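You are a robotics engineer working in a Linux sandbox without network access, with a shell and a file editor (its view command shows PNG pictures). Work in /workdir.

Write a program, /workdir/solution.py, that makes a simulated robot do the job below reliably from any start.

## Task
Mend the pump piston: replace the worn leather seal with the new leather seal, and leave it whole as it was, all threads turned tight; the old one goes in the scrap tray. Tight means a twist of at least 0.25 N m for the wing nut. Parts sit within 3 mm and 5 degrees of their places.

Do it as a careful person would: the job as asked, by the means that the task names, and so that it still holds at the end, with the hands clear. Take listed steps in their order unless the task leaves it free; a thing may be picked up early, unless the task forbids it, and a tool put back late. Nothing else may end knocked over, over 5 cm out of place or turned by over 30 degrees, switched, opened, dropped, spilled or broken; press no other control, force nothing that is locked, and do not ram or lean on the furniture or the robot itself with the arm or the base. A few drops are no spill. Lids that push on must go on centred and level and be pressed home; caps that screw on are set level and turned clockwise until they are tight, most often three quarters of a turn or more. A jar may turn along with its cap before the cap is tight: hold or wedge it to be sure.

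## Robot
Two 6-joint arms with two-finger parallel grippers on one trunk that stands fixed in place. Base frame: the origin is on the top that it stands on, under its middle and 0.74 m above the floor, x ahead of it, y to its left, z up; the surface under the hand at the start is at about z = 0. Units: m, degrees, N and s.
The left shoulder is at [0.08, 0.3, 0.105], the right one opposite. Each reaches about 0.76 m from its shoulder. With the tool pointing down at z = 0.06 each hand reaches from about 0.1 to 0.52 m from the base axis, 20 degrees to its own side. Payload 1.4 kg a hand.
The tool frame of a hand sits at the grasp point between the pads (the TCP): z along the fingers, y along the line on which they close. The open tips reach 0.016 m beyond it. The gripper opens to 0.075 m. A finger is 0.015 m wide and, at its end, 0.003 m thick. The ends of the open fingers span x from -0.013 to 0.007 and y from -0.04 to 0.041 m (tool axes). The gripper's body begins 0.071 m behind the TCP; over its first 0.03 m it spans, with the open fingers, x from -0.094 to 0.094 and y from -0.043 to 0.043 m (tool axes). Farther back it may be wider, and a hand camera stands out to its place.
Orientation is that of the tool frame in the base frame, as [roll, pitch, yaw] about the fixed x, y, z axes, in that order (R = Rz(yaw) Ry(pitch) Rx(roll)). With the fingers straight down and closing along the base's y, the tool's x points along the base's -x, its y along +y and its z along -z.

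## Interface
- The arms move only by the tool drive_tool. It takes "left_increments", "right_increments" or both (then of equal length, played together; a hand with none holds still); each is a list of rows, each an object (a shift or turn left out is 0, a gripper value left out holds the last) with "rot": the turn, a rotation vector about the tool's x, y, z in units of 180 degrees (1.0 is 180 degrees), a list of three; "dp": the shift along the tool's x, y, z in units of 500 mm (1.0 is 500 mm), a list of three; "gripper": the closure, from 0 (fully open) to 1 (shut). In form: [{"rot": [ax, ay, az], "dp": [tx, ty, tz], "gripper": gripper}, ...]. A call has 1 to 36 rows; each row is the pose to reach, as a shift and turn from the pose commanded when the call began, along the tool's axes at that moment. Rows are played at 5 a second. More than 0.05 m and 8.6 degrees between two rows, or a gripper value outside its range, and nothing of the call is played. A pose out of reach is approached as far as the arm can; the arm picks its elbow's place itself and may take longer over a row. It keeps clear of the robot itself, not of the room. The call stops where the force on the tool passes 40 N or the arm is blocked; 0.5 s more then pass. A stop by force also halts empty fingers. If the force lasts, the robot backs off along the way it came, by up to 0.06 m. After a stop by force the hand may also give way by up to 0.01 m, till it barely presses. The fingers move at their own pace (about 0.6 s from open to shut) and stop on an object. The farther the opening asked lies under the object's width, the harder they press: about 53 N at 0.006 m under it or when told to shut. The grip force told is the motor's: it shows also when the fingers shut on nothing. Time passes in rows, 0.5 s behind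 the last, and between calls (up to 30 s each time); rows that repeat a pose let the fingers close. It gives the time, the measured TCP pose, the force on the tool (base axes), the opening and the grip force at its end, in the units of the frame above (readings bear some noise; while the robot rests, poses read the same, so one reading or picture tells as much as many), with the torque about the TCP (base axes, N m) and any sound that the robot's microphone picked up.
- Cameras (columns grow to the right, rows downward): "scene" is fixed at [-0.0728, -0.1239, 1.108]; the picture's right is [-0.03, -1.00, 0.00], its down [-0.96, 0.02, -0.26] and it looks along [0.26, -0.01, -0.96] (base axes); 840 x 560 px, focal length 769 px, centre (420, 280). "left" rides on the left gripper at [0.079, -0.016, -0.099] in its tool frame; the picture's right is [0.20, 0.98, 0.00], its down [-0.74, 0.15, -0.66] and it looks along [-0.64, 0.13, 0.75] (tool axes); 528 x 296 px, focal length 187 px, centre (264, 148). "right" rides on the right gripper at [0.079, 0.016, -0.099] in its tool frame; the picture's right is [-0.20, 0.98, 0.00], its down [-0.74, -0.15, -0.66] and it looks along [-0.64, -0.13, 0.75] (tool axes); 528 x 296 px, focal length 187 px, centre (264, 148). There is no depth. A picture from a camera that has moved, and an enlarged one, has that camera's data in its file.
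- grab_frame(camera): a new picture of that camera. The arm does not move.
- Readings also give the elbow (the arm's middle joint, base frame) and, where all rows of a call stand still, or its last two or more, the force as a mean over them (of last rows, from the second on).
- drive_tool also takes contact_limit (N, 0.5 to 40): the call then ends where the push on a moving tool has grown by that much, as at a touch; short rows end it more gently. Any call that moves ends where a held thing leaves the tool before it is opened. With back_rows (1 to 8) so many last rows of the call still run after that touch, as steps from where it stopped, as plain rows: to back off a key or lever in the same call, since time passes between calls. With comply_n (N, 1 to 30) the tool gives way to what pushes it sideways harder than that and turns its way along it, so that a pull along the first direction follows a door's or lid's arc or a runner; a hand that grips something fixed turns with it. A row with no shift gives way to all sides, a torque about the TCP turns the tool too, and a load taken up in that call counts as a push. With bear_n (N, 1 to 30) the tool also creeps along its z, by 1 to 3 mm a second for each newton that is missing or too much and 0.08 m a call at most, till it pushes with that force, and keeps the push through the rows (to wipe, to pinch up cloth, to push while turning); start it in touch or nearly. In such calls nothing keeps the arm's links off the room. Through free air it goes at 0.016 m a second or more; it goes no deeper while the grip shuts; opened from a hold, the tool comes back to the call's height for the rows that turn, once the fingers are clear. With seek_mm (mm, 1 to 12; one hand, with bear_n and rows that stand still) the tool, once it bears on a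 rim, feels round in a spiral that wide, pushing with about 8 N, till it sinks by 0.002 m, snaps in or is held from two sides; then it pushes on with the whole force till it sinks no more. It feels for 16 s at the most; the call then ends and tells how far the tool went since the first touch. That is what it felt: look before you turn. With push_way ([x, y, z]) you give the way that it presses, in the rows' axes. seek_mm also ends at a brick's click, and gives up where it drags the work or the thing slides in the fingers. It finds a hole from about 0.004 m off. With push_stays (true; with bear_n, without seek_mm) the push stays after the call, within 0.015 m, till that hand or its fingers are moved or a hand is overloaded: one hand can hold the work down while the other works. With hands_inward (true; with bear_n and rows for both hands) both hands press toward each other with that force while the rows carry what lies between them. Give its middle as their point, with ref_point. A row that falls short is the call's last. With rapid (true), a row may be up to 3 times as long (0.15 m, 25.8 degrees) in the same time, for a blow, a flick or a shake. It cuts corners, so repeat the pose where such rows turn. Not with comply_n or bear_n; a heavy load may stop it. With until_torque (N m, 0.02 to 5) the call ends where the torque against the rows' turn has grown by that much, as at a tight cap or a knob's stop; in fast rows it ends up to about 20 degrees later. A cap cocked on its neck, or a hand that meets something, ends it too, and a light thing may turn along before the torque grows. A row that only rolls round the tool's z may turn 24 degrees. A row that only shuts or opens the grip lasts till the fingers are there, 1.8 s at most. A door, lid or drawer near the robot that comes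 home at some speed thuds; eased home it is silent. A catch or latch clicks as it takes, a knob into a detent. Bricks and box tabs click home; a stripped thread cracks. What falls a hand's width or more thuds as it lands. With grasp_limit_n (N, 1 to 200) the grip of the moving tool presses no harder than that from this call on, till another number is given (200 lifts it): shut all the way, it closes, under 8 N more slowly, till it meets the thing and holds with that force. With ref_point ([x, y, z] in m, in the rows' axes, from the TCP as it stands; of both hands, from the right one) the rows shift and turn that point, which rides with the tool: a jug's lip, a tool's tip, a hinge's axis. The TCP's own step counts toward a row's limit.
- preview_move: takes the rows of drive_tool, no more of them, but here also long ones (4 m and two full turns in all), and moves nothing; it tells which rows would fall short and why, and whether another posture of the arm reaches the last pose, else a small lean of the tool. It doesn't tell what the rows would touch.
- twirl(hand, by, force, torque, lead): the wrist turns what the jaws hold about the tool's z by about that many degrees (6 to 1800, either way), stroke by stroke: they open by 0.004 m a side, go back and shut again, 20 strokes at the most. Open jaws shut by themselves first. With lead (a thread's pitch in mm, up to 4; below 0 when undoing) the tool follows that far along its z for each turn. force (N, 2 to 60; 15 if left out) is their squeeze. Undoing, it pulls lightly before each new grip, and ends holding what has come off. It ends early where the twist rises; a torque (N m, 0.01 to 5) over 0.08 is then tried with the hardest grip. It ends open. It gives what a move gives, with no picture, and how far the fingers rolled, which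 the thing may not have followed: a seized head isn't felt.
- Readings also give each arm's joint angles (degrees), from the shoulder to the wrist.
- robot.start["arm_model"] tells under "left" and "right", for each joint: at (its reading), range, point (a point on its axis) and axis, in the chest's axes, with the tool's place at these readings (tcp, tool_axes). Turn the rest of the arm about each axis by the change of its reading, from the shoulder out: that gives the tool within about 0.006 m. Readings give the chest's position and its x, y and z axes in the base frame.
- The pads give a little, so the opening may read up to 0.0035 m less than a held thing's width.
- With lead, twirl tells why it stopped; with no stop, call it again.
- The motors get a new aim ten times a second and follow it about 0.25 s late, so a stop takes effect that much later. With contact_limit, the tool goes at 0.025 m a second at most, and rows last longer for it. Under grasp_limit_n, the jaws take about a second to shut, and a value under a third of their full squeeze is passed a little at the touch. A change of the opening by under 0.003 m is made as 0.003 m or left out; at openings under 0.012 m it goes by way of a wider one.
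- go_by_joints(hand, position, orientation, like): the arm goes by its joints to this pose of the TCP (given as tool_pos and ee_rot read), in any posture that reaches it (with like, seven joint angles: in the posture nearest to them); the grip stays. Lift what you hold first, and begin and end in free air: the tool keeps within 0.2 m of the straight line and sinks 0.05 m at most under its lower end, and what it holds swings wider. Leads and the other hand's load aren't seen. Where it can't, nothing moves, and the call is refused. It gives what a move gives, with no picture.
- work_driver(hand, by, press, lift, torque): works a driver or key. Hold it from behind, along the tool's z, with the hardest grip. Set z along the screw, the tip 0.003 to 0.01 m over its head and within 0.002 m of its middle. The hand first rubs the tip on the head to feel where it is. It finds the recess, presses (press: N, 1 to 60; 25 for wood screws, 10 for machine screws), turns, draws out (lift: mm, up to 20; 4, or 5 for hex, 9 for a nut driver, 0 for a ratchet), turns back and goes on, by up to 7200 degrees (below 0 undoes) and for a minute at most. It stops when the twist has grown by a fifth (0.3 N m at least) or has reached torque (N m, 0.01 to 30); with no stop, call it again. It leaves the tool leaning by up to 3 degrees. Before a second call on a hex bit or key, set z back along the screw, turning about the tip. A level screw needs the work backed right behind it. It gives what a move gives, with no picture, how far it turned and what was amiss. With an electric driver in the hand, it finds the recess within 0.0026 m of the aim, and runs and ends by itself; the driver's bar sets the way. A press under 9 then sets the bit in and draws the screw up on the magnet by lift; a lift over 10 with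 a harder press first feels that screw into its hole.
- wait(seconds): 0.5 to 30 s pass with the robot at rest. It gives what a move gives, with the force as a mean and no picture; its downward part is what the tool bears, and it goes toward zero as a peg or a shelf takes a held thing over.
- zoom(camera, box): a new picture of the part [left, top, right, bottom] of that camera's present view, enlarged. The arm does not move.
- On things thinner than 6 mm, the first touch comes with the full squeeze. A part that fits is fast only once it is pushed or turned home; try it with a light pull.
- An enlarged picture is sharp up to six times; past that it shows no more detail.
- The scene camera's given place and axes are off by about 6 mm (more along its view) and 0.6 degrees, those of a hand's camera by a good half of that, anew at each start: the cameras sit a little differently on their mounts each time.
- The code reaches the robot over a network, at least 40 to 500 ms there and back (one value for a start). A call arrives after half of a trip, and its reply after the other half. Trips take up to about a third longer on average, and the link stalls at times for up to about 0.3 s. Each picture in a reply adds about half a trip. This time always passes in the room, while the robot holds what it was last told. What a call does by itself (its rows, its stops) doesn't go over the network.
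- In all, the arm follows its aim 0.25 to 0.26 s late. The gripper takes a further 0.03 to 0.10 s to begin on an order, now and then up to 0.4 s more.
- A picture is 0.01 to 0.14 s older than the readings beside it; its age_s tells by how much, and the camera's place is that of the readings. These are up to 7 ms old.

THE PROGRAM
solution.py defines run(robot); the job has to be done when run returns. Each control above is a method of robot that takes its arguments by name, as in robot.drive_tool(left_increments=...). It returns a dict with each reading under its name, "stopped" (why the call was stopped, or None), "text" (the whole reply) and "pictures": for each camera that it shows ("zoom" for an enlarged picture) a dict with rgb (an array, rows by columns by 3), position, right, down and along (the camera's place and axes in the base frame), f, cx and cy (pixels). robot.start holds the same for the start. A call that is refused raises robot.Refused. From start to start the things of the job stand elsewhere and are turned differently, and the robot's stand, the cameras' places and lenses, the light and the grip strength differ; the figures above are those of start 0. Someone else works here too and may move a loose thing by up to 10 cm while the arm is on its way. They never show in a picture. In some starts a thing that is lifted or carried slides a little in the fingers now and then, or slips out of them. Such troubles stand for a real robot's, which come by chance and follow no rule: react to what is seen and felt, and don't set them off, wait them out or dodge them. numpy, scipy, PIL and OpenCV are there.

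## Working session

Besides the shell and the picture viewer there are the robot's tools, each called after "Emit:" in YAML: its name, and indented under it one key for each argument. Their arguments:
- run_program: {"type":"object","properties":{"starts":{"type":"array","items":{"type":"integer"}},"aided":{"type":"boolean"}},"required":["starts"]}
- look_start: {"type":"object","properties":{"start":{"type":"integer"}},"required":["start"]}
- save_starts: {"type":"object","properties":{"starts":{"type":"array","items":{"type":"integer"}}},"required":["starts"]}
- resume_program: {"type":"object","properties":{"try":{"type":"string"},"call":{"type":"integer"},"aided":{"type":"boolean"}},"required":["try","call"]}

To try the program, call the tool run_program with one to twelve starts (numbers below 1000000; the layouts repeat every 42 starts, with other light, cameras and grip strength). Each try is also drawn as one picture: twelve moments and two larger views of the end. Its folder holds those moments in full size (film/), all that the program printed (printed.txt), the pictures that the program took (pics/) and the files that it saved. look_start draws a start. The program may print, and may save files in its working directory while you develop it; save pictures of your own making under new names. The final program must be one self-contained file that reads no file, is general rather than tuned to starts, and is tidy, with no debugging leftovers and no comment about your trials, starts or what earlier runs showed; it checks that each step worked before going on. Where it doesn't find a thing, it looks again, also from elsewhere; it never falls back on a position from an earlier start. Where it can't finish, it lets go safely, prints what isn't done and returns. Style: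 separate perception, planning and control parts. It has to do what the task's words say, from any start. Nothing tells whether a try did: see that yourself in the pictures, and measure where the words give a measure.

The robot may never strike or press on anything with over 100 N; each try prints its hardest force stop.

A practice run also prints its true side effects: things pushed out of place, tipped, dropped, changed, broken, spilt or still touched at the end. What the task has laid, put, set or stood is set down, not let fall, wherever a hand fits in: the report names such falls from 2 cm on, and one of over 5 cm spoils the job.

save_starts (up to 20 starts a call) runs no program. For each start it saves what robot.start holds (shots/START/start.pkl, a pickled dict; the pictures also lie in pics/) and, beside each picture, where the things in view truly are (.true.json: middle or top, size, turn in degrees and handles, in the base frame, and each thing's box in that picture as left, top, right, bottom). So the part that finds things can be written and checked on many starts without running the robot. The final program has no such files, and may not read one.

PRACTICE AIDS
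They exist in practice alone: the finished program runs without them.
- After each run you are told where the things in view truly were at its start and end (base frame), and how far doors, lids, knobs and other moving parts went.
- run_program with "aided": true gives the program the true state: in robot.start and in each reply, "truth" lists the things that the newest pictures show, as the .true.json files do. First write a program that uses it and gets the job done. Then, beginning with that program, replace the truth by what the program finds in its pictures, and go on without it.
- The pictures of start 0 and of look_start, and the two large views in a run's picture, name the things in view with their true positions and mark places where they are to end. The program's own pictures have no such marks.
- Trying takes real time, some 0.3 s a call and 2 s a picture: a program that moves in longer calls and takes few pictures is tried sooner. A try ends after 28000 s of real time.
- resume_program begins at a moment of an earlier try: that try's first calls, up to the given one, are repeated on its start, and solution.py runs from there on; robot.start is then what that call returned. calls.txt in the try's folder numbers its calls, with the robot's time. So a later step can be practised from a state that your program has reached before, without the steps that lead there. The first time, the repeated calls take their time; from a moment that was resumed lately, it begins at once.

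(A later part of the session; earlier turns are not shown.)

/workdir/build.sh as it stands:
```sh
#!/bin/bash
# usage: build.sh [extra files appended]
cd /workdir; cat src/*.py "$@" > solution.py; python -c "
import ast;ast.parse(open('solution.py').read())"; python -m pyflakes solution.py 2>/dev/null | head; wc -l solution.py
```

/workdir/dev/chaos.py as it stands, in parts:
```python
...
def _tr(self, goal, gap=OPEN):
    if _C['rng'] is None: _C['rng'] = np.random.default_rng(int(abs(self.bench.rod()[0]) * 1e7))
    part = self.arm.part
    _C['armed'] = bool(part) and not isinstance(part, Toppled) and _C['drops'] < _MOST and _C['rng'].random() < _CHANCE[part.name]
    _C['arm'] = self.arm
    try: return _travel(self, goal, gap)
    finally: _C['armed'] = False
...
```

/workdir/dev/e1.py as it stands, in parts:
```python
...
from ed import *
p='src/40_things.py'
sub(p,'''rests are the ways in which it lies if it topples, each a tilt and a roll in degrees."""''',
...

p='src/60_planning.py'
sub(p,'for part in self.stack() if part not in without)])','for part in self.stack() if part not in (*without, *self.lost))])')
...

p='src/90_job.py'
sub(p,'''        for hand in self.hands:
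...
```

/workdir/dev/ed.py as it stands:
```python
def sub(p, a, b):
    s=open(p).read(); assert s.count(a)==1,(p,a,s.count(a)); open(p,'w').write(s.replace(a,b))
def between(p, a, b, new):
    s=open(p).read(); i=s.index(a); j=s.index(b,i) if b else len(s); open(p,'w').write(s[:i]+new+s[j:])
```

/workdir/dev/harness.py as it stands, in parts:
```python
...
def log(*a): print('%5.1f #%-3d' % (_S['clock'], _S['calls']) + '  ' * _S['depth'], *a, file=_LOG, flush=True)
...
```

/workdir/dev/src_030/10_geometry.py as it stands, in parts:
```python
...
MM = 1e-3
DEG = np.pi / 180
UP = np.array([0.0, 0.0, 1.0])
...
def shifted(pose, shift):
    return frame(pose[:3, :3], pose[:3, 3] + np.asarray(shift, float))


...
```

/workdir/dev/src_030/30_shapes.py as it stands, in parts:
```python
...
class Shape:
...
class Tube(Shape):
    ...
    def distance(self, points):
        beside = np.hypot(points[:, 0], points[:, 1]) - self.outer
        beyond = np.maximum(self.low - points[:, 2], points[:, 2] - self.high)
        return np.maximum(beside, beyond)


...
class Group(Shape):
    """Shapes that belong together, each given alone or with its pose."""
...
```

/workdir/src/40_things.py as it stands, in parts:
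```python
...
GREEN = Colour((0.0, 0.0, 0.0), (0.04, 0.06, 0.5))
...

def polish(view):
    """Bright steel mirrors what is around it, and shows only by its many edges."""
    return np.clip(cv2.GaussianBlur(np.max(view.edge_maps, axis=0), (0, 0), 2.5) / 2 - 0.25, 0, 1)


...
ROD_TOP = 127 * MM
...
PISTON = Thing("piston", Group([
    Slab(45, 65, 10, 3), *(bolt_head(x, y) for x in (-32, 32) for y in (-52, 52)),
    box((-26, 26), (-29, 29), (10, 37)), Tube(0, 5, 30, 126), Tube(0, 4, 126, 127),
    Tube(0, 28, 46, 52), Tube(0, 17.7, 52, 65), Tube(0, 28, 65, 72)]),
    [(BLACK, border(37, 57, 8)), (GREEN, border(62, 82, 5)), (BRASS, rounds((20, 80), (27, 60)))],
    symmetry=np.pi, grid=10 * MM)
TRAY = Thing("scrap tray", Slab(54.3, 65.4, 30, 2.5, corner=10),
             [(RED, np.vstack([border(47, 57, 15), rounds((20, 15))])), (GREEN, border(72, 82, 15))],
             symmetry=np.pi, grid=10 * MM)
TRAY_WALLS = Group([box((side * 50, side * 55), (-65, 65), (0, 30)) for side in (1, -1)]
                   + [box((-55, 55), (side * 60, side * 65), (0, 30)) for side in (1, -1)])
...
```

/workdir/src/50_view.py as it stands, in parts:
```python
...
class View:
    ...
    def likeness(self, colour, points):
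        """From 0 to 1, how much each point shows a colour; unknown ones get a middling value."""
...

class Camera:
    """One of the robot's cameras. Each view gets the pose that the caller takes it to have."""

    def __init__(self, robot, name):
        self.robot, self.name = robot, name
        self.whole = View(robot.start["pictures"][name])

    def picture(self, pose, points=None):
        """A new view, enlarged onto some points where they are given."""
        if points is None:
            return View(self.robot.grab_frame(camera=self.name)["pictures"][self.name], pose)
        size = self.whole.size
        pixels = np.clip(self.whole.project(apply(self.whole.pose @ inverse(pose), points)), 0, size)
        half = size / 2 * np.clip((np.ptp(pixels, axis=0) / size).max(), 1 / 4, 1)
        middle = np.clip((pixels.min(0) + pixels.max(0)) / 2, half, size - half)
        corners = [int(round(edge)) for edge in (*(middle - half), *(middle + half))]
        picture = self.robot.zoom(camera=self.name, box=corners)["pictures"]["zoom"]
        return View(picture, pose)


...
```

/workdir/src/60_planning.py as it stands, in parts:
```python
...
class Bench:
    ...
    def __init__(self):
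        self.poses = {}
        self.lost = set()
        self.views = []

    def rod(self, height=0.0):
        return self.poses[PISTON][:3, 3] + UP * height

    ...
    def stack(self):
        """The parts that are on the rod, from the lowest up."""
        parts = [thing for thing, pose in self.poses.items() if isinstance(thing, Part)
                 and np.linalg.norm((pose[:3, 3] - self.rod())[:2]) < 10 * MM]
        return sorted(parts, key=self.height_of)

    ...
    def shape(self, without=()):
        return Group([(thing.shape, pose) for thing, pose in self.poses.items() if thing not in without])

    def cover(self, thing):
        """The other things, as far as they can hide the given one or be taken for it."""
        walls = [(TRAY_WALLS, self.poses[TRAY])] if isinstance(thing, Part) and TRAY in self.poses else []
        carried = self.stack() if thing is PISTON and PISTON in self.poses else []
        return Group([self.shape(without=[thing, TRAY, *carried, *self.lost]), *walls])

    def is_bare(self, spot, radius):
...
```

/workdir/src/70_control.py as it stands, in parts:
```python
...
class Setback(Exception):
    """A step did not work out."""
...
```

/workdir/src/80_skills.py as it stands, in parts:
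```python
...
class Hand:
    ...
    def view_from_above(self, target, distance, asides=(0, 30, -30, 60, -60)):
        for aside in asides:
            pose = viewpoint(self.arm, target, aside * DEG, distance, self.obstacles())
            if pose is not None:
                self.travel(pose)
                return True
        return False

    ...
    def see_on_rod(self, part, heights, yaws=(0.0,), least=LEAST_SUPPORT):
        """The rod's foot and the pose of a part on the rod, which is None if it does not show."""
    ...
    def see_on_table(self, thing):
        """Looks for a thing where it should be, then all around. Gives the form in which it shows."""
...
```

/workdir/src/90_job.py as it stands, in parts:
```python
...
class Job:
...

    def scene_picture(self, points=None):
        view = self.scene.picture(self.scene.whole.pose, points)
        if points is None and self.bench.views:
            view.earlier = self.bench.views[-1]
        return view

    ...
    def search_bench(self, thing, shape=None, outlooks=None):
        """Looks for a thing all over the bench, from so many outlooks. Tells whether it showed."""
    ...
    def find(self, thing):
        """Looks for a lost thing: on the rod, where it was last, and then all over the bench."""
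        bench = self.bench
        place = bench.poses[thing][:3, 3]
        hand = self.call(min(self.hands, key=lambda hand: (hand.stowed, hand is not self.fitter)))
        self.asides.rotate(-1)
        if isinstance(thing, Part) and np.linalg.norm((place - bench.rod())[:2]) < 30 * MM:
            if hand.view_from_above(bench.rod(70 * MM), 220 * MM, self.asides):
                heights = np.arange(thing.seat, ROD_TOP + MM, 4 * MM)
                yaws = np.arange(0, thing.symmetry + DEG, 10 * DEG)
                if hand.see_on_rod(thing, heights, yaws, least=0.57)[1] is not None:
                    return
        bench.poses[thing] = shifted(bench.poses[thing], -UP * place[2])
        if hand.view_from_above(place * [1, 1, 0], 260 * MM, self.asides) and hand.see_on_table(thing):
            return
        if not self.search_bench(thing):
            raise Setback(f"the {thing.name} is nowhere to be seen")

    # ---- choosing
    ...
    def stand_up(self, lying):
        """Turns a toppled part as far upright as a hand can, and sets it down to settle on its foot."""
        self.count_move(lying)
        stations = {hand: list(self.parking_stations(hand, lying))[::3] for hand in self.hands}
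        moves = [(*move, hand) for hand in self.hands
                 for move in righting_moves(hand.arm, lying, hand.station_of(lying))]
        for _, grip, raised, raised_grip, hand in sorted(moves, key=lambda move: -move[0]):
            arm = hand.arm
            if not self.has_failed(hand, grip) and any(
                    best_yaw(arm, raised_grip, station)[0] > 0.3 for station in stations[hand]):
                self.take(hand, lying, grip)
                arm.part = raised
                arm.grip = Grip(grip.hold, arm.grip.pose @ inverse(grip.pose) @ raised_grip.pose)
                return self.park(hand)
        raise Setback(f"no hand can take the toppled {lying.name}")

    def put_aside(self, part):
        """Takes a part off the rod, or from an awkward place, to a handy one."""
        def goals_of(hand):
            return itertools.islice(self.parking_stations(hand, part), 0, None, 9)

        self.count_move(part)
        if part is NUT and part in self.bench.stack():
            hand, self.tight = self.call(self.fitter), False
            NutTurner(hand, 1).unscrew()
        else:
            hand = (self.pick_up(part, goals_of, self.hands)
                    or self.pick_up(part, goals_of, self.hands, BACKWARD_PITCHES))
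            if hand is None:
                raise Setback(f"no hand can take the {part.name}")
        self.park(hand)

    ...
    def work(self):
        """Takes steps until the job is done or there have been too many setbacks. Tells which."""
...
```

```bash
cd /workdir && cat > dev/lg.sh <<'E'
#!/bin/bash
# lg.sh run from-pattern [n] [width] : compact log
sed -n "/$2/,\$p" /workdir/runs/$1/log.txt | grep -v "match stack\|trim True\|sup 0\.[0-4]\|seen 0\.[0-3]\| stow$\|set_gap\| glide " | sed 's/ q \[[^]]*\]//; s/  */ /g; s/\[ /[/g; s/ \]/]/g; s/\. / /g; s/\.\]/]/g' | cut -c1-${4:-150} | head -${3:-100}
E
dev/lg.sh 033_start8 "CHAOS follower" 60 130; echo; dev/lg.sh 033_start2 "CHAOS wing" 40 130; echo;  dev/lg.sh 033_start7 "CHAOS spacer" 30 130
```

```text
256.4 #134 CHAOS follower row 1 of 9 at [309 -120 150]
256.4 #134 SETBACK in set_down the follower left the fingers
256.4 #134 retreat
260.7 #137 find follower
263.1 #138 see_on_table follower
263.1 #139 TRUTH follower [0.31, -0.18, 0.089] [0.076, 0.102] yaw -90.0 tilt 0
263.1 #142 match follower pic 142 sup 0.69 seen 0.89 at [323.3 -108.5 24.4] d [-18.2 7.5 -0.8 5 -0 0]
263.1 #142 search_bench follower
319.1 #161 match follower pic 161 sup 0.60 seen 1.00 at [297.6 -449.9 23.6] d [14.6 10.1 -0.6 -0 -6 0.4]
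319.1 #162 match follower pic 162 sup 0.59 seen 1.00 at [273.5 -436.4 20.1] d [-3.4 -1.4 -0.1 -0.1 -3.5 0.5]
319.1 #162 match follower pic 162 sup 0.69 seen 1.00 at [280 -456.3 24.9] d [-3.1 -21.3 0.7 -0.1 -3.6 0.5]
319.1 #163 match follower pic 163 sup 0.55 seen 0.47 at [471.8 -257.9 30.1] d [5.1 -7.9 1.7 1 4.8 -1.9]
331.2 #166 match follower@180 pic 166 sup 0.54 seen 1.00 at [466.5 39.8 8] d [-13.5 -15.2 8 0.1 -0.2 -0]
331.2 #167 match follower@180 pic 167 sup 0.51 seen 1.00 at [468.1 41.1 6.5] d [8.1 1.1 6.5 0.2 -0.2 -0]
351.6 #174 match follower pic 174 sup 0.54 seen 0.87 at [476.8 43.1 16] d [-16.1 -15.7 -0.1 0.1 7.5 -4]
351.6 #174 match follower pic 174 sup 0.53 seen 1.00 at [468.5 48.4 28.7] d [-25.9 -11 0.5 5 -6.5 0.5]
351.6 #174 match follower@180 pic 174 sup 0.53 seen 0.88 at [477.1 51.4 7.1] d [-17.9 -8.6 7.1 0.7 -0.8 0]
351.6 #175 match follower pic 175 sup 0.54 seen 0.89 at [481.1 56.1 25.4] d [10.3 -9.3 -2.8 3.6 2.8 6.6]
351.6 #175 match follower@180 pic 175 sup 0.51 seen 0.88 at [477.5 51.9 7.1] d [7.5 -13.1 7.1 0.7 -0.8 0]
351.6 #176 match follower@180 pic 176 sup 0.52 seen 0.86 at [478 52.4 7] d [8 12.4 7 0.7 -0.8 0]
351.6 #177 match follower pic 177 sup 0.54 seen 0.99 at [468.2 48.8 29.4] d [-16 -35.7 1.2 6 -4.7 1.2]
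351.6 #177 match follower@180 pic 177 sup 0.51 seen 0.83 at [482.8 57.3 4] d [-2.2 -27.7 4 0.4 -1 0]
351.6 #178 match follower pic 178 sup 0.50 seen 0.98 at [485 42.5 26.8] d [-10.9 11 -1.7 -0 -0.1 0.3]
419.1 #201 match follower@180 pic 201 sup 0.57 seen 1.00 at [449.3 69.8 0.5] d [-30.7 19.8 0.5 -0.1 1.8 -0]
419.1 #201 -> True
419.1 #201 stand_up follower@180/0
419.1 #201 calibrate
433.6 #203 match fingers pic 203 sup 0.99 seen 1.00 at [264.4 -94.8 184.5] d [-2.2 -0.8 -0.4 0 -0 0]
454.4 #213 take follower@180/0 w50 h180 p45
458.1 #214 see_on_table follower@180/0
458.1 #215 match follower@180 pic 215 sup 0.57 seen 1.00 at [450.1 75.1 1.7] d [0.8 5.3 1.7 1 -0 -0]
458.1 #215 match follower@180 pic 215 sup 0.57 seen 1.00 at [450.1 75.1 1.7] d [0.8 5.3 1.7 1 -0 -0]
458.1 #215 -> follower@180/0
458.1 #215 close_on follower@180/0 [450.1 75.1 1.7] -3.414 w50 h180 p45
470.2 #222 shut F[-0 1 -0] Tz 0.00 gap 0.0/10
473.7 #224 SETBACK in close_on the fingers missed the follower
473.7 #224 retreat
474.7 #225 find follower@180/0
477.7 #226 see_on_table follower@180/0
477.7 #229 match follower pic 229 sup 0.55 seen 1.00 at [473.9 78.4 24.1] d [-1.7 4.1 -4.1 -3.3 3 -3.5]
477.7 #230 match follower pic 230 sup 0.52 seen 1.00 at [475.4 76.3 28.1] d [-14.1 20.6 -0.1 6.4 7.7 -1]
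477.7 #231 match follower@180 pic 231 sup 0.60 seen 1.00 at [474.3 77.4 2.9] d [-25.8 -2.7 2.9 -0.3 -0.3 -0]
477.7 #231 -> follower@180/0
477.7 #231 stand_up follower@180/0
477.7 #231 take follower@180/0 w50 h180 p40
493.0 #232 see_on_table follower@180/0
493.0 #233 match follower pic 233 sup 0.53 seen 1.00 at [528 1.7 29.1] d [53.2 -74 -2.3 -5.3 -5.5 -9.4]
493.0 #233 -> follower@180/0
493.0 #233 close_on follower@180/0 [472.5 78.9 -2.4] -3.896 w50 h180 p40
505.4 #240 shut F[-1 0 -0] Tz -0.04 gap 0.0/7
508.8 #242 SETBACK in close_on the fingers missed the follower
508.8 #242 retreat
509.8 #243 find follower@180/0
513.5 #244 see_on_table follower@180/0
513.5 #245 match follower pic 245 sup 0.72 seen 1.00 at [470.8 65.4 28.6] d [1.2 -12.7 4.4 1.8 -4.9 -8.7]
513.5 #245 match follower pic 245 sup 0.51 seen 0.98 at [469.2 64.5 28.2] d [-1.7 -14.8 -0.3 -0.1 -0.8 0.3]
513.5 #245 -> follower@115/0
513.5 #245 stand_up follower@115/0
513.5 #245 take follower@115/0 w50 h0 p15
519.2 #246 see_on_table follower@115/0

188.6 #107 CHAOS wing nut row 4 of 25 at [254 52 150]
188.6 #107 SETBACK in set_down the wing nut left the fingers
188.6 #107 retreat
192.7 #110 find wing nut
195.7 #111 see_on_table wing nut
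195.7 #112 TRUTH wing nut [0.295, 0.008, 0.016] [-0.005, 0.037] yaw -152.0 tilt 144
195.7 #119 search_bench wing nut
245.6 #149 match nut@89 pic 149 sup 0.56 seen 1.00 at [623.7 482.2 -0.3] d [38.7 27.2 -0.3 0 0.4 -1.6]
245.6 #149 -> True
245.6 #149 stand_up wing nut@89/19
245.6 #149 take wing nut@89/19 w14 h270 p35
256.3 #150 see_on_table wing nut@89/19
256.3 #158 SETBACK in take the wing nut is not as it was
256.3 #158 retreat
266.8 #159 find wing nut@89/19
268.9 #160 see_on_table wing nut@89/19
268.9 #168 search_bench wing nut@89/19
373.9 #228 match nut@89 pic 228 sup 0.51 seen 0.51 at [498.6 -216.5 -0.3] d [18.6 -1.5 -0.3 0.6 0.1 -2.6]
413.6 #249 -> False
413.6 #249 SETBACK in find the wing nut is nowhere to be seen
413.6 #249 find wing nut@89/19
419.5 #251 see_on_table wing nut@89/19
419.5 #257 match nut@89 pic 257 sup 0.54 seen 1.00 at [643.5 501.1 -0.2] d [24.8 23.9 -0.2 0.3 0.3 0.1]
419.5 #259 search_bench wing nut@89/19
560.2 #340 -> False
560.2 #340 SETBACK in find the wing nut is nowhere to be seen
560.2 #340 find wing nut@89/19
566.0 #342 see_on_table wing nut@89/19
566.0 #350 search_bench wing nut@89/19
705.5 #431 -> False
705.5 #431 SETBACK in find the wing nut is nowhere to be seen
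705.5 #431 find wing nut@89/19
712.8 #433 see_on_table wing nut@89/19
712.8 #438 match nut@89 pic 438 sup 0.51 seen 1.00 at [641.5 501.3 -0.6] d [27.8 14.1 -0.6 -0.1 -0.2 -0]
712.8 #441 search_bench wing nut@89/19
852.5 #522 -> False
852.5 #522 SETBACK in find the wing nut is nowhere to be seen
852.5 #522 find wing nut@89/19
858.1 #524 see_on_table wing nut@89/19
858.1 #532 search_bench wing nut@89/19

530.8 #336 CHAOS spacer row 6 of 11 at [307 -20 163]
530.8 #336 SETBACK in start_on_rod the spacer left the fingers
530.8 #336 retreat
531.6 #337 !! go_by_joints None heard: thud
532.6 #338 !! drive_tool None heard: thud
534.0 #339 find spacer
536.8 #341 TRUTH spacer [-1.648, 0.116, -0.723] [-0.747, -0.699] yaw 172.0 tilt 90
540.1 #342 see_on_table spacer
540.1 #348 match spacer pic 348 sup 0.60 seen 0.94 at [281.6 36 16.5] d [9.1 10 -0.1 -0.3 -5.8 -11.8]
540.1 #348 match spacer pic 348 sup 0.52 seen 1.00 at [255.6 12.6 17.3] d [-5 -13.4 0.1 0 2.1 -0.5]
540.1 #350 search_bench spacer
540.1 #352 match spacer pic 352 sup 0.56 seen 1.00 at [449.1 -259.1 15] d [-15.9 9.6 0.2 -0.6 -1.6 0.9]
540.1 #352 match spacer pic 352 sup 0.55 seen 0.80 at [469.1 -288.9 16.4] d [-0.9 -13.1 -0.2 -4 0.1 -1]
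540.1 #357 match spacer pic 357 sup 0.53 seen 0.54 at [503.3 -168.7 17.2] d [13.3 11.3 0 2.4 0 2]
563.7 #361 match spacer pic 361 sup 0.70 seen 0.43 at [383.2 -297.6 14.4] d [18.4 -7.6 -0.4 0 -1.2 -0.2]
573.5 #370 match spacer pic 370 sup 0.53 seen 0.72 at [474.8 -299.4 15.4] d [-11.2 0.4 -1.2 -6.8 -0.1 0.9]
573.5 #373 match spacer pic 373 sup 0.58 seen 0.40 at [598 -312.4 8.1] d [-5.4 4.1 -0.5 -8.2 1.6 0.9]
573.5 #374 match spacer pic 374 sup 0.51 seen 0.80 at [565.1 -323.3 17.4] d [12.6 -7.7 0.9 7.9 -2.1 -1]
583.0 #377 match spacer pic 377 sup 0.72 seen 1.00 at [449.8 -267.4 5.4] d [-9.4 5.8 -3.1 -2 8.9 -3.8]
583.0 #377 match spacer pic 377 sup 0.71 seen 1.00 at [447.5 -269.4 6.5] d [-10.4 3.5 -5.6 -1.8 -5.3 1.1]
583.0 #377 match spacer pic 377 sup 0.57 seen 0.95 at [479.5 -296.9 18.1] d [17.5 -17.1 1.6 1 -0.2 -13.5]
583.0 #377 match spacer pic 377 sup 0.52 seen 1.00 at [465.5 -280.8 20] d [1.9 -12.6 2.8 13.5 -3.3 2.3]
583.0 #378 match spacer pic 378 sup 0.81 seen 1.00 at [478.7 -138.9 6.2] d [-8.4 14.3 -2.4 1.4 8 1.2]
583.0 #378 match spacer pic 378 sup 0.65 seen 0.86 at [477.6 -145.3 12] d [-8.3 7.6 -0.1 -1.9 -5.8 1.6]
583.0 #379 match spacer pic 379 sup 0.57 seen 1.00 at [514.1 17.3 6.9] d [-13 -1.4 -1.7 0.6 7.4 1.8]
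583.0 #379 match spacer pic 379 sup 0.79 seen 1.00 at [505.6 -0.7 10] d [-20.3 -19.8 -2.2 -1.5 -4.6 0.8]
583.0 #380 match spacer pic 380 sup 0.91 seen 1.00 at [502.1 -25.6 8.5] d [-17 -16.4 -0.1 1.4 8 1.2]
583.0 #380 match spacer pic 380 sup 0.61 seen 0.78 at [527.7 -10.4 12] d [9.4 -2.5 -0.2 6.9 7.4 -5.3]
583.0 #381 match spacer pic 381 sup 0.74 seen 1.00 at [490 -73.5 9.1] d [-13.1 3.7 0.5 1.4 7.8 1.1]
583.0 #381 match spacer pic 381 sup 0.50 seen 1.00 at [490.5 -74.7 9.4] d [-11.4 2.2 -2.7 0.5 -2.8 -4.6]
```

```bash
cd /workdir && for d in runs/0[012]*_start* runs/030_start*; do [ -f $d/log.txt ] || continue; grep -q CHAOS $d/log.txt && continue; if grep -q "left the fingers" $d/log.txt; then echo "== $d"; grep -B4 -m2 "left the fingers" $d/log.txt | sed 's/ q \[[^]]*\]//; s/  */ /g' | cut -c1-150 | grep -v match; grep -A60 -m1 "left the fingers" $d/log.txt | grep -m1 -B1 -- "-> [fwsn]" | sed 's/  */ /g' | cut -c1-120; fi; done 2>/dev/null | head -90
```

```text
== runs/018_start7
346.9 #216 put_on_rod
346.9 #216 start_on_rod -0.926 0.005
349.6 #217 !! drive_tool stopped in row 5 (left hand): the held thing left the tool; the commanded pose is now the measured one
349.6 #217 glide l n18 err [ 75.8 -67.9 22.3] at [384. -97. 195.] F[-0. 1. -1.] Tz -0.01 gap 0.0/36
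349.6 #217 SETBACK in start_on_rod the follower left the fingers
== runs/019_start14
309.2 #184 shut F[-1. -1. 2.] Tz 0.02 gap 23.7/38
309.2 #184 lift 0.030
311.4 #185 !! drive_tool stopped in row 5 (right hand): the held thing left the tool; the commanded pose is now the measured one
311.4 #185 glide r n4 err [ 0.1 -0.1 -0.4] at [ 315. -321. 68.] F[-0. -0. -0.] Tz 0.02 gap 0.0/0
311.4 #185 SETBACK in lift the follower left the fingers
== runs/019_start18
241.0 #134 see_held True grip [ 4.8 0.4 29.8] tilt 0.7 at [254.8 25. 142. ]
241.0 #134 set_down St[137. -76. 0.]
244.9 #135 !! drive_tool stopped in row 9 (left hand): the held thing left the tool; the commanded pose is now the measured one
244.9 #135 glide l n6 err [-5.8 0.7 -2.9] at [130. -73. 67.] F[-0. 0. -0.] Tz 0.01 gap 0.0/44
244.9 #135 SETBACK in set_down the follower left the fingers
== runs/020_start27
253.1 #136 see_held True grip [ 6. 0. 30.] tilt 0.5 at [295.6 64.5 142.6]
253.1 #136 set_down St[177. -36. 0.]
255.3 #137 !! drive_tool heard: thud | stopped in row 4 (left hand): the held thing left the tool; the commanded pose is now the measured one
255.3 #137 glide l n6 err [89.5 66.5 94. ] at [266. 32. 165.] F[0. 0. 2.] Tz -0.01 gap 0.0/44
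255.3 #137 SETBACK in set_down the follower left the fingers
== runs/030_start38
397.7 #209 shut F[ 1. -0. 1.] Tz -0.03 gap 23.1/37
397.7 #209 lift 0.028
399.6 #210 !! drive_tool stopped in row 6 (left hand): the held thing left the tool; the commanded pose is now the measured one
399.6 #210 glide l n4 err [-0.6 0.5 -0.5] at [411. 247. 67.] F[ 1. -1. -3.] Tz 0.00 gap 0.0/0
399.6 #210 SETBACK in lift the follower left the fingers
405.7 #215 match follower pic 215 sup 0.90 seen 1.00 at [411. 248.5 -2.6] d [ 0.4 1.3 -2.6 0.6 0.4 -0. ]
405.7 #215 -> follower
== runs/030_start47
211.5 #105 see_held True grip [ 3.7 0.2 23.6] tilt 0.1 at [255.8 35.5 134.9]
211.5 #105 set_down St[137. 35. 0.]
214.8 #106 !! drive_tool heard: thud | stopped in row 4 (left hand): the held thing left the tool; the commanded pose is now the measured one
214.8 #106 glide l n16 err [ 94.1 -1.8 110. ] at [231. 34. 174.] F[ 1. 0. -0.] Tz -0.03 gap 0.0/38
214.8 #106 SETBACK in set_down the wing nut left the fingers
== runs/030_start50
376.3 #199 put_on_rod
376.3 #199 start_on_rod 0.462 0.005
379.5 #200 !! drive_tool stopped in row 4 (right hand): the held thing left the tool; the commanded pose is now the measured one
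379.5 #200 glide r n8 err [-45.4 56.8 -37.4] at [ 266. -118. 135.] F[-1. -0. 0.] Tz 0.03 gap 0.0/45
379.5 #200 SETBACK in start_on_rod the follower left the fingers
385.8 #207 match follower@180 pic 207 sup 0.75 seen 1.00 at [232.1 -92.6 -15.6] d [ -4.4 -5.6 -15.6 -0.4 0.3 -0. ]
385.8 #207 -> follower
```

```bash
cd /workdir && python3 - <<'E'
import sys; sys.path.insert(0,'dev')
from ed import *
sub('src/30_shapes.py','''        beside = np.hypot(points[:, 0], points[:, 1]) - self.outer
''','''        radii = np.hypot(points[:, 0], points[:, 1])
        beside = np.maximum(radii - self.outer, self.inner - radii if self.inner else -np.inf)
''')
sub('src/40_things.py','''def polish(view):''','''def open_table(view):
    """The table, where nothing else is close by."""
    return cv2.erode(cv2.GaussianBlur(GREEN(view), (0, 0), 1), np.ones((13, 13)))


def polish(view):''')
sub('src/50_view.py','''class Camera:''','''class Vacancy(Shape):
    """Where a view shows bare table. As a cover, it keeps other views from finding anything there."""

    def __init__(self, view):
        self.view = view

    def hides(self, points, eye):
        return self.view.likeness(open_table, points) > 0.5


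class Camera:''')
sub('src/60_planning.py','''        self.views = []
''','''        self.views = []
        self.vacancy = Shape()
''')
sub('src/60_planning.py','''        """The other things, as far as they can hide the given one or be taken for it."""
        walls = [(TRAY_WALLS, self.poses[TRAY])] if isinstance(thing, Part) and TRAY in self.poses else []
        carried = self.stack() if thing is PISTON and PISTON in self.poses else []
        return Group([self.shape(without=[thing, TRAY, *carried, *self.lost]), *walls])
''','''        """What can hide a thing or be taken for it; for a lost one, also where it is known not to be."""
        walls = [(TRAY_WALLS, self.poses[TRAY])] if isinstance(thing, Part) and TRAY in self.poses else []
        carried = self.stack() if thing is PISTON and PISTON in self.poses else []
        vacancy = [self.vacancy] if isinstance(thing, Part) and thing in self.lost else []
        return Group([self.shape(without=[thing, TRAY, *carried, *self.lost]), *walls, *vacancy])
''')
sub('src/90_job.py','''        if points is None and self.bench.views:
            view.earlier = self.bench.views[-1]
''','''        if points is None and self.bench.views:
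            view.earlier, self.bench.vacancy = self.bench.views[-1], Vacancy(view)
''')
between('src/90_job.py','''        self.asides.rotate(-1)
''','''        if not self.search_bench(thing):''','''        self.asides.rotate(-1)
        if isinstance(thing, Part) and np.linalg.norm((place - bench.rod())[:2]) < 150 * MM:
            if hand.view_from_above(bench.rod(70 * MM), 220 * MM, self.asides):
                heights = np.arange(thing.seat, ROD_TOP + MM, 4 * MM)
                yaws = np.arange(0, thing.symmetry + DEG, 10 * DEG)
                if hand.see_on_rod(thing, heights, yaws, least=0.57)[1] is not None:
                    return
        bench.poses[thing] = shifted(bench.poses[thing], -UP * place[2])
        if hand.view_from_above(place * [1, 1, 0], 260 * MM, self.asides):
            self.scene_picture()
            if hand.see_on_table(thing):
                return
''')
sub('src/90_job.py','''        raise Setback(f"no hand can take the toppled {lying.name}")''','''        self.bench.lost.add(lying)
        raise Setback(f"no hand can take the toppled {lying.name}")''')
sub('src/90_job.py','''            if hand is None:
                raise Setback(f"no hand can take the {part.name}")''','''            if hand is None:
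                self.bench.lost.add(part)
                raise Setback(f"no hand can take the {part.name}")''')
E
sed -n '/def find(self/,/# ---- choosing/p' src/90_job.py; cat dev/x4.py; ls runs/033_start14/state* runs/033_start16/state* runs/033_start8/state* runs/033_start2/state* | tr '\n' ' ' | sed 's/runs\/033_//g'; grep -h TRUTH runs/033_start1[46]/log.txt
```

```text
    def find(self, thing):
        """Looks for a lost thing: on the rod, where it was last, and then all over the bench."""
        bench = self.bench
        place = bench.poses[thing][:3, 3]
        hand = self.call(min(self.hands, key=lambda hand: (hand.stowed, hand is not self.fitter)))
        self.asides.rotate(-1)
        if isinstance(thing, Part) and np.linalg.norm((place - bench.rod())[:2]) < 150 * MM:
            if hand.view_from_above(bench.rod(70 * MM), 220 * MM, self.asides):
                heights = np.arange(thing.seat, ROD_TOP + MM, 4 * MM)
                yaws = np.arange(0, thing.symmetry + DEG, 10 * DEG)
                if hand.see_on_rod(thing, heights, yaws, least=0.57)[1] is not None:
                    return
        bench.poses[thing] = shifted(bench.poses[thing], -UP * place[2])
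        if hand.view_from_above(place * [1, 1, 0], 260 * MM, self.asides):
            self.scene_picture()
            if hand.see_on_table(thing):
                return
        if not self.search_bench(thing):
            raise Setback(f"the {thing.name} is nowhere to be seen")

    # ---- choosing

def experiment(job, robot):
    for h in job.hands:
        h.arm.readings = robot.start; h.arm.command = None; h.arm.grip = None
    left, right = job.hands
    for h, o in ((left, right), (right, left)): h.fixtures = Group([fixtures([h.arm, o.arm]), arm_shape(o.arm, stowed_joints(o.arm))])
    job.moves.clear()
    log('WORK', job.work())
start14/state000.pkl start14/state018.pkl start14/state109.pkl start14/state120.pkl start14/state121.pkl start14/state122.pkl start14/state123.pkl start14/state124.pkl start14/state125.pkl start14/state126.pkl start14/state127.pkl start14/state128.pkl start14/state129.pkl start14/state130.pkl start16/state000.pkl start16/state015.pkl start16/state113.pkl start16/state203.pkl start16/state226.pkl start2/state000.pkl start2/state015.pkl start2/state1003.pkl start2/state110.pkl start2/state149.pkl start2/state159.pkl start2/state249.pkl start2/state340.pkl start2/state431.pkl start2/state522.pkl start2/state562.pkl start2/state576.pkl start2/state590.pkl start2/state618.pkl start2/state624.pkl start2/state645.pkl start2/state668.pkl start2/state697.pkl start2/state721.pkl start2/state731.pkl start2/state821.pkl start2/state912.pkl start8/state000.pkl start8/state015.pkl start8/state107.pkl start8/state111.pkl start8/state125.pkl start8/state137.pkl start8/state201.pkl start8/state225.pkl start8/state231.pkl start8/state243.pkl start8/state245.pkl start8/state248.pkl start8/state258.pkl start8/state260.pkl start8/state274.pkl start8/state276.pkl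 start8/state277.pkl start8/state278.pkl start8/state279.pkl start8/state280.pkl 183.1 #111     TRUTH wing nut [0.183, -0.182, 0.014] [-0.004, 0.031] yaw 150.0 tilt 89
181.2 #115     TRUTH wing nut [0.161, 0.185, 0.014] [-0.004, 0.031] yaw 150.0 tilt 90
```

```bash
cd /workdir && python3 - <<'E'
import sys; sys.path.insert(0,'dev')
from ed import *
between('src/90_job.py','''        if hand.view_from_above(place * [1, 1, 0], 260 * MM, self.asides):''','''            raise Setback(f"the {thing.name} is nowhere to be seen")

    # ---- choosing''','''        in_view = hand.view_from_above(place * [1, 1, 0], 260 * MM, self.asides)
        self.scene_picture()
        if not (in_view and hand.see_on_table(thing) or self.search_bench(thing)):
''')
sub('src/90_job.py','''    def scene_picture(self, points=None):
''','''    def scene_picture(self, points=None):
        """A view from the fixed camera. A whole one also tells what has changed, and what is bare."""
''')
E
cat > dev/x4.py <<'E'


def experiment(job, robot):
    for h in job.hands:
        h.arm.readings = robot.start; h.arm.command = None
    job.bench.vacancy = Shape()
    job.moves.clear()
    log('WORK', job.work())
E
cat > dev/mkresume.sh <<'E'
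#!/bin/bash
cd /workdir; printf '%s/state%03d.pkl' $1 $2 > dev/resume.txt; ./build.sh dev/harness.py dev/x4.py
E
chmod +x dev/mkresume.sh; dev/mkresume.sh 033_start14 109
```

```text
2436 solution.py
```

Emit:
resume_program:
  try: "033_start14"
  call: 109

```text
start 14: the program ran to its end; ended at 644 s after 261 calls; force stops 0; side effects: none; picture: runs/034_start14/film.png
truly, at the start (base frame, m): piston body middle [0.31, -0.18, 0.059], turned -90.0 degrees; new leather seal middle [0.201, -0.184, 0.009], turned 132.0 degrees; follower middle [0.31, -0.18, 0.089], turned -90.0 degrees; spacer middle [0.31, -0.18, 0.108], turned -90.0 degrees; wing nut middle [0.31, -0.18, 0.126], turned -90.0 degrees; worn leather seal middle [0.31, -0.18, 0.081], turned -90.0 degrees; scrap tray top [0.34, -0.45, 0.004], turned -90.0 degrees; scrap tray middle [0.34, -0.45, 0.015], turned -90.0 degrees; leaflet middle [0.639, -0.125, 0.133], turned -94.0 degrees; bench oiler middle [0.67, 0.36, 0.086], turned -60.0 degrees; tallow tin middle [0.68, 0.24, 0.023], turned -80.0 degrees
truly, at the end (base frame, m): piston body middle [0.31, -0.18, 0.059], turned -90.0 degrees; new leather seal middle [0.31, -0.18, 0.08], turned -129.0 degrees; follower middle [0.31, -0.18, 0.089], turned -87.0 degrees; spacer middle [0.31, -0.18, 0.108], turned -90.0 degrees; wing nut middle [0.31, -0.18, 0.126], turned -50.0 degrees; worn leather seal middle [0.341, -0.448, 0.013], turned -116.0 degrees; scrap tray top [0.34, -0.45, 0.004], turned -90.0 degrees; scrap tray middle [0.34, -0.45, 0.015], turned -90.0 degrees; breakfast tray middle [0.285, 0.845, 0.013], turned -90.0 degrees
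Setback: no hand can take the toppled wing nut
```

```bash
cd /workdir && dev/lg.sh 034_start14 "find wing" 40 130; dev/mkresume.sh 033_start16 113
```

```text
179.6 #109 find wing nut
187.1 #114 see_on_table wing nut
187.1 #122 search_bench wing nut
187.1 #124 match nut@89 pic 124 sup 0.82 seen 0.88 at [167.5 -187.3 0.1] d [2.5 -2.3 0.1 0.3 -0.1 0.9]
187.1 #124 -> True
187.1 #124 stand_up wing nut@89/-19
187.1 #124 SETBACK in stand_up no hand can take the toppled wing nut
187.1 #124 retreat
198.5 #125 find wing nut@89/-19
204.0 #129 see_on_table wing nut@89/-19
204.0 #130 match nut@89 pic 130 sup 0.85 seen 0.88 at [166 -186.9 4.7] d [-1.5 0.4 4.7 0.4 -0 -0.6]
204.0 #130 -> wing nut@89/-19
204.0 #130 stand_up wing nut@89/-19
204.0 #130 take wing nut@89/-19 w14 h90 p15
208.9 #131 see_on_table wing nut@89/-19
208.9 #132 match nut@89 pic 132 sup 0.80 seen 0.84 at [166.4 -187.7 5.1] d [0.3 -0.8 0.4 -0.2 0.3 0.3]
208.9 #132 -> wing nut@89/-19
208.9 #132 close_on wing nut@89/-19 [166.4 -187.7 5.1] 1.059 w14 h90 p15
219.3 #139 shut F[-0 1 0] Tz -0.04 gap 11.5/50
219.3 #139 lift 0.035
221.1 #140 park right
221.1 #141 match nut@37 pic 141 sup 0.60 seen 0.58 at [167.5 -181 45.8] d [-1.6 1.8 -3.8 -1 -2.6 -2.1]
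221.1 #141 see_held True grip [-0.1 7.8 30.8] tilt 51.5 at [167.5 -181 45.8]
221.1 #141 set_down St[296 -41 0]
230.4 #143 see_held False grip [-0.1 7.8 30.8] tilt 1.7 at [297.1 -36.5 43]
230.4 #143 lower [296.4 -40.7 0] -0.478
233.2 #144 -> True
233.2 #144 let_go
236.2 #146 see_on_table wing nut@37/-19
236.2 #147 match nut pic 147 sup 0.92 seen 1.00 at [282.5 -39.3 2.4] d [-13.1 1.4 3.4 0.3 0 0.8]
236.2 #147 -> wing nut
236.2 #147 put_aside spacer
236.2 #147 pick_up spacer  (left right)
236.2 #147 take spacer w34 h0 p8
247.0 #149 close_on spacer [296.4 -180.7 101.9] 0.467 w34 h0 p8
252.5 #152 shut F[-1 -1 0] Tz -0.05 gap 33.3/39
252.5 #152 lift 0.135
254.3 #153 -> right
254.3 #153 park right
254.3 #154 match spacer pic 154 sup 0.86 seen 0.85 at [297.3 -180.4 145.5] d [0.3 0 -0.6 0 0.3 -0]
2436 solution.py
```

Emit:
resume_program:
  try: "033_start16"
  call: 113

```text
start 16: the program ran to its end; ended at 252 s after 50 calls; force stops 0; side effects: none; picture: runs/035_start16/film.png
truly, at the start (base frame, m): piston body middle [0.31, 0.07, 0.059], turned -90.0 degrees; new leather seal middle [0.172, 0.183, 0.009], turned -115.0 degrees; follower middle [0.31, 0.07, 0.089], turned -90.0 degrees; spacer middle [0.31, 0.07, 0.108], turned -90.0 degrees; wing nut middle [0.31, 0.07, 0.126], turned -90.0 degrees; worn leather seal middle [0.31, 0.07, 0.081], turned -90.0 degrees; scrap tray top [0.34, -0.2, 0.004], turned -90.0 degrees; scrap tray middle [0.34, -0.2, 0.015], turned -90.0 degrees; leaflet middle [0.649, 0.2, 0.133], turned -91.0 degrees; pump barrel middle [0.64, -0.43, 0.108], turned -90.0 degrees; tallow tin middle [0.68, 0.49, 0.023], turned -80.0 degrees; bench oiler middle [0.67, 0.61, 0.086], turned -60.0 degrees
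truly, at the end (base frame, m): piston body middle [0.31, 0.07, 0.059], turned -90.0 degrees; new leather seal middle [0.164, 0.194, 0.009], turned -107.0 degrees; follower middle [0.31, 0.07, 0.089], turned -90.0 degrees; spacer middle [0.31, 0.07, 0.108], turned -90.0 degrees; wing nut middle [0.161, 0.185, 0.014], turned 150.0 degrees; worn leather seal middle [0.31, 0.07, 0.081], turned -90.0 degrees; scrap tray top [0.34, -0.2, 0.004], turned -90.0 degrees; scrap tray middle [0.34, -0.2, 0.015], turned -90.0 degrees
Setback: no hand can take the toppled wing nut
Setback: no hand can take the toppled wing nut
Setback: no hand can take the toppled wing nut
Setback: no hand can take the toppled wing nut
Setback: no hand can take the toppled wing nut
Setback: no hand can take the toppled wing nut
Setback: moving the wing nut about does not help
```

```bash
cd /workdir && sed -i "s/^_CHANCE = .*/_CHANCE = {'wing nut': 0.05, 'follower': 0.85, 'spacer': 0.0, 'new seal': 0.1, 'worn seal': 0.1}; _MOST = 3/" dev/chaos.py && sed -i "s/np.random.default_rng(int(abs(self.bench.rod()\[0\]) \* 1e7))/np.random.default_rng(int(abs(self.bench.rod()[1]) * 1e7))/" dev/chaos.py && ./build.sh dev/harness.py dev/chaos.py
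```

```text
2462 solution.py
```

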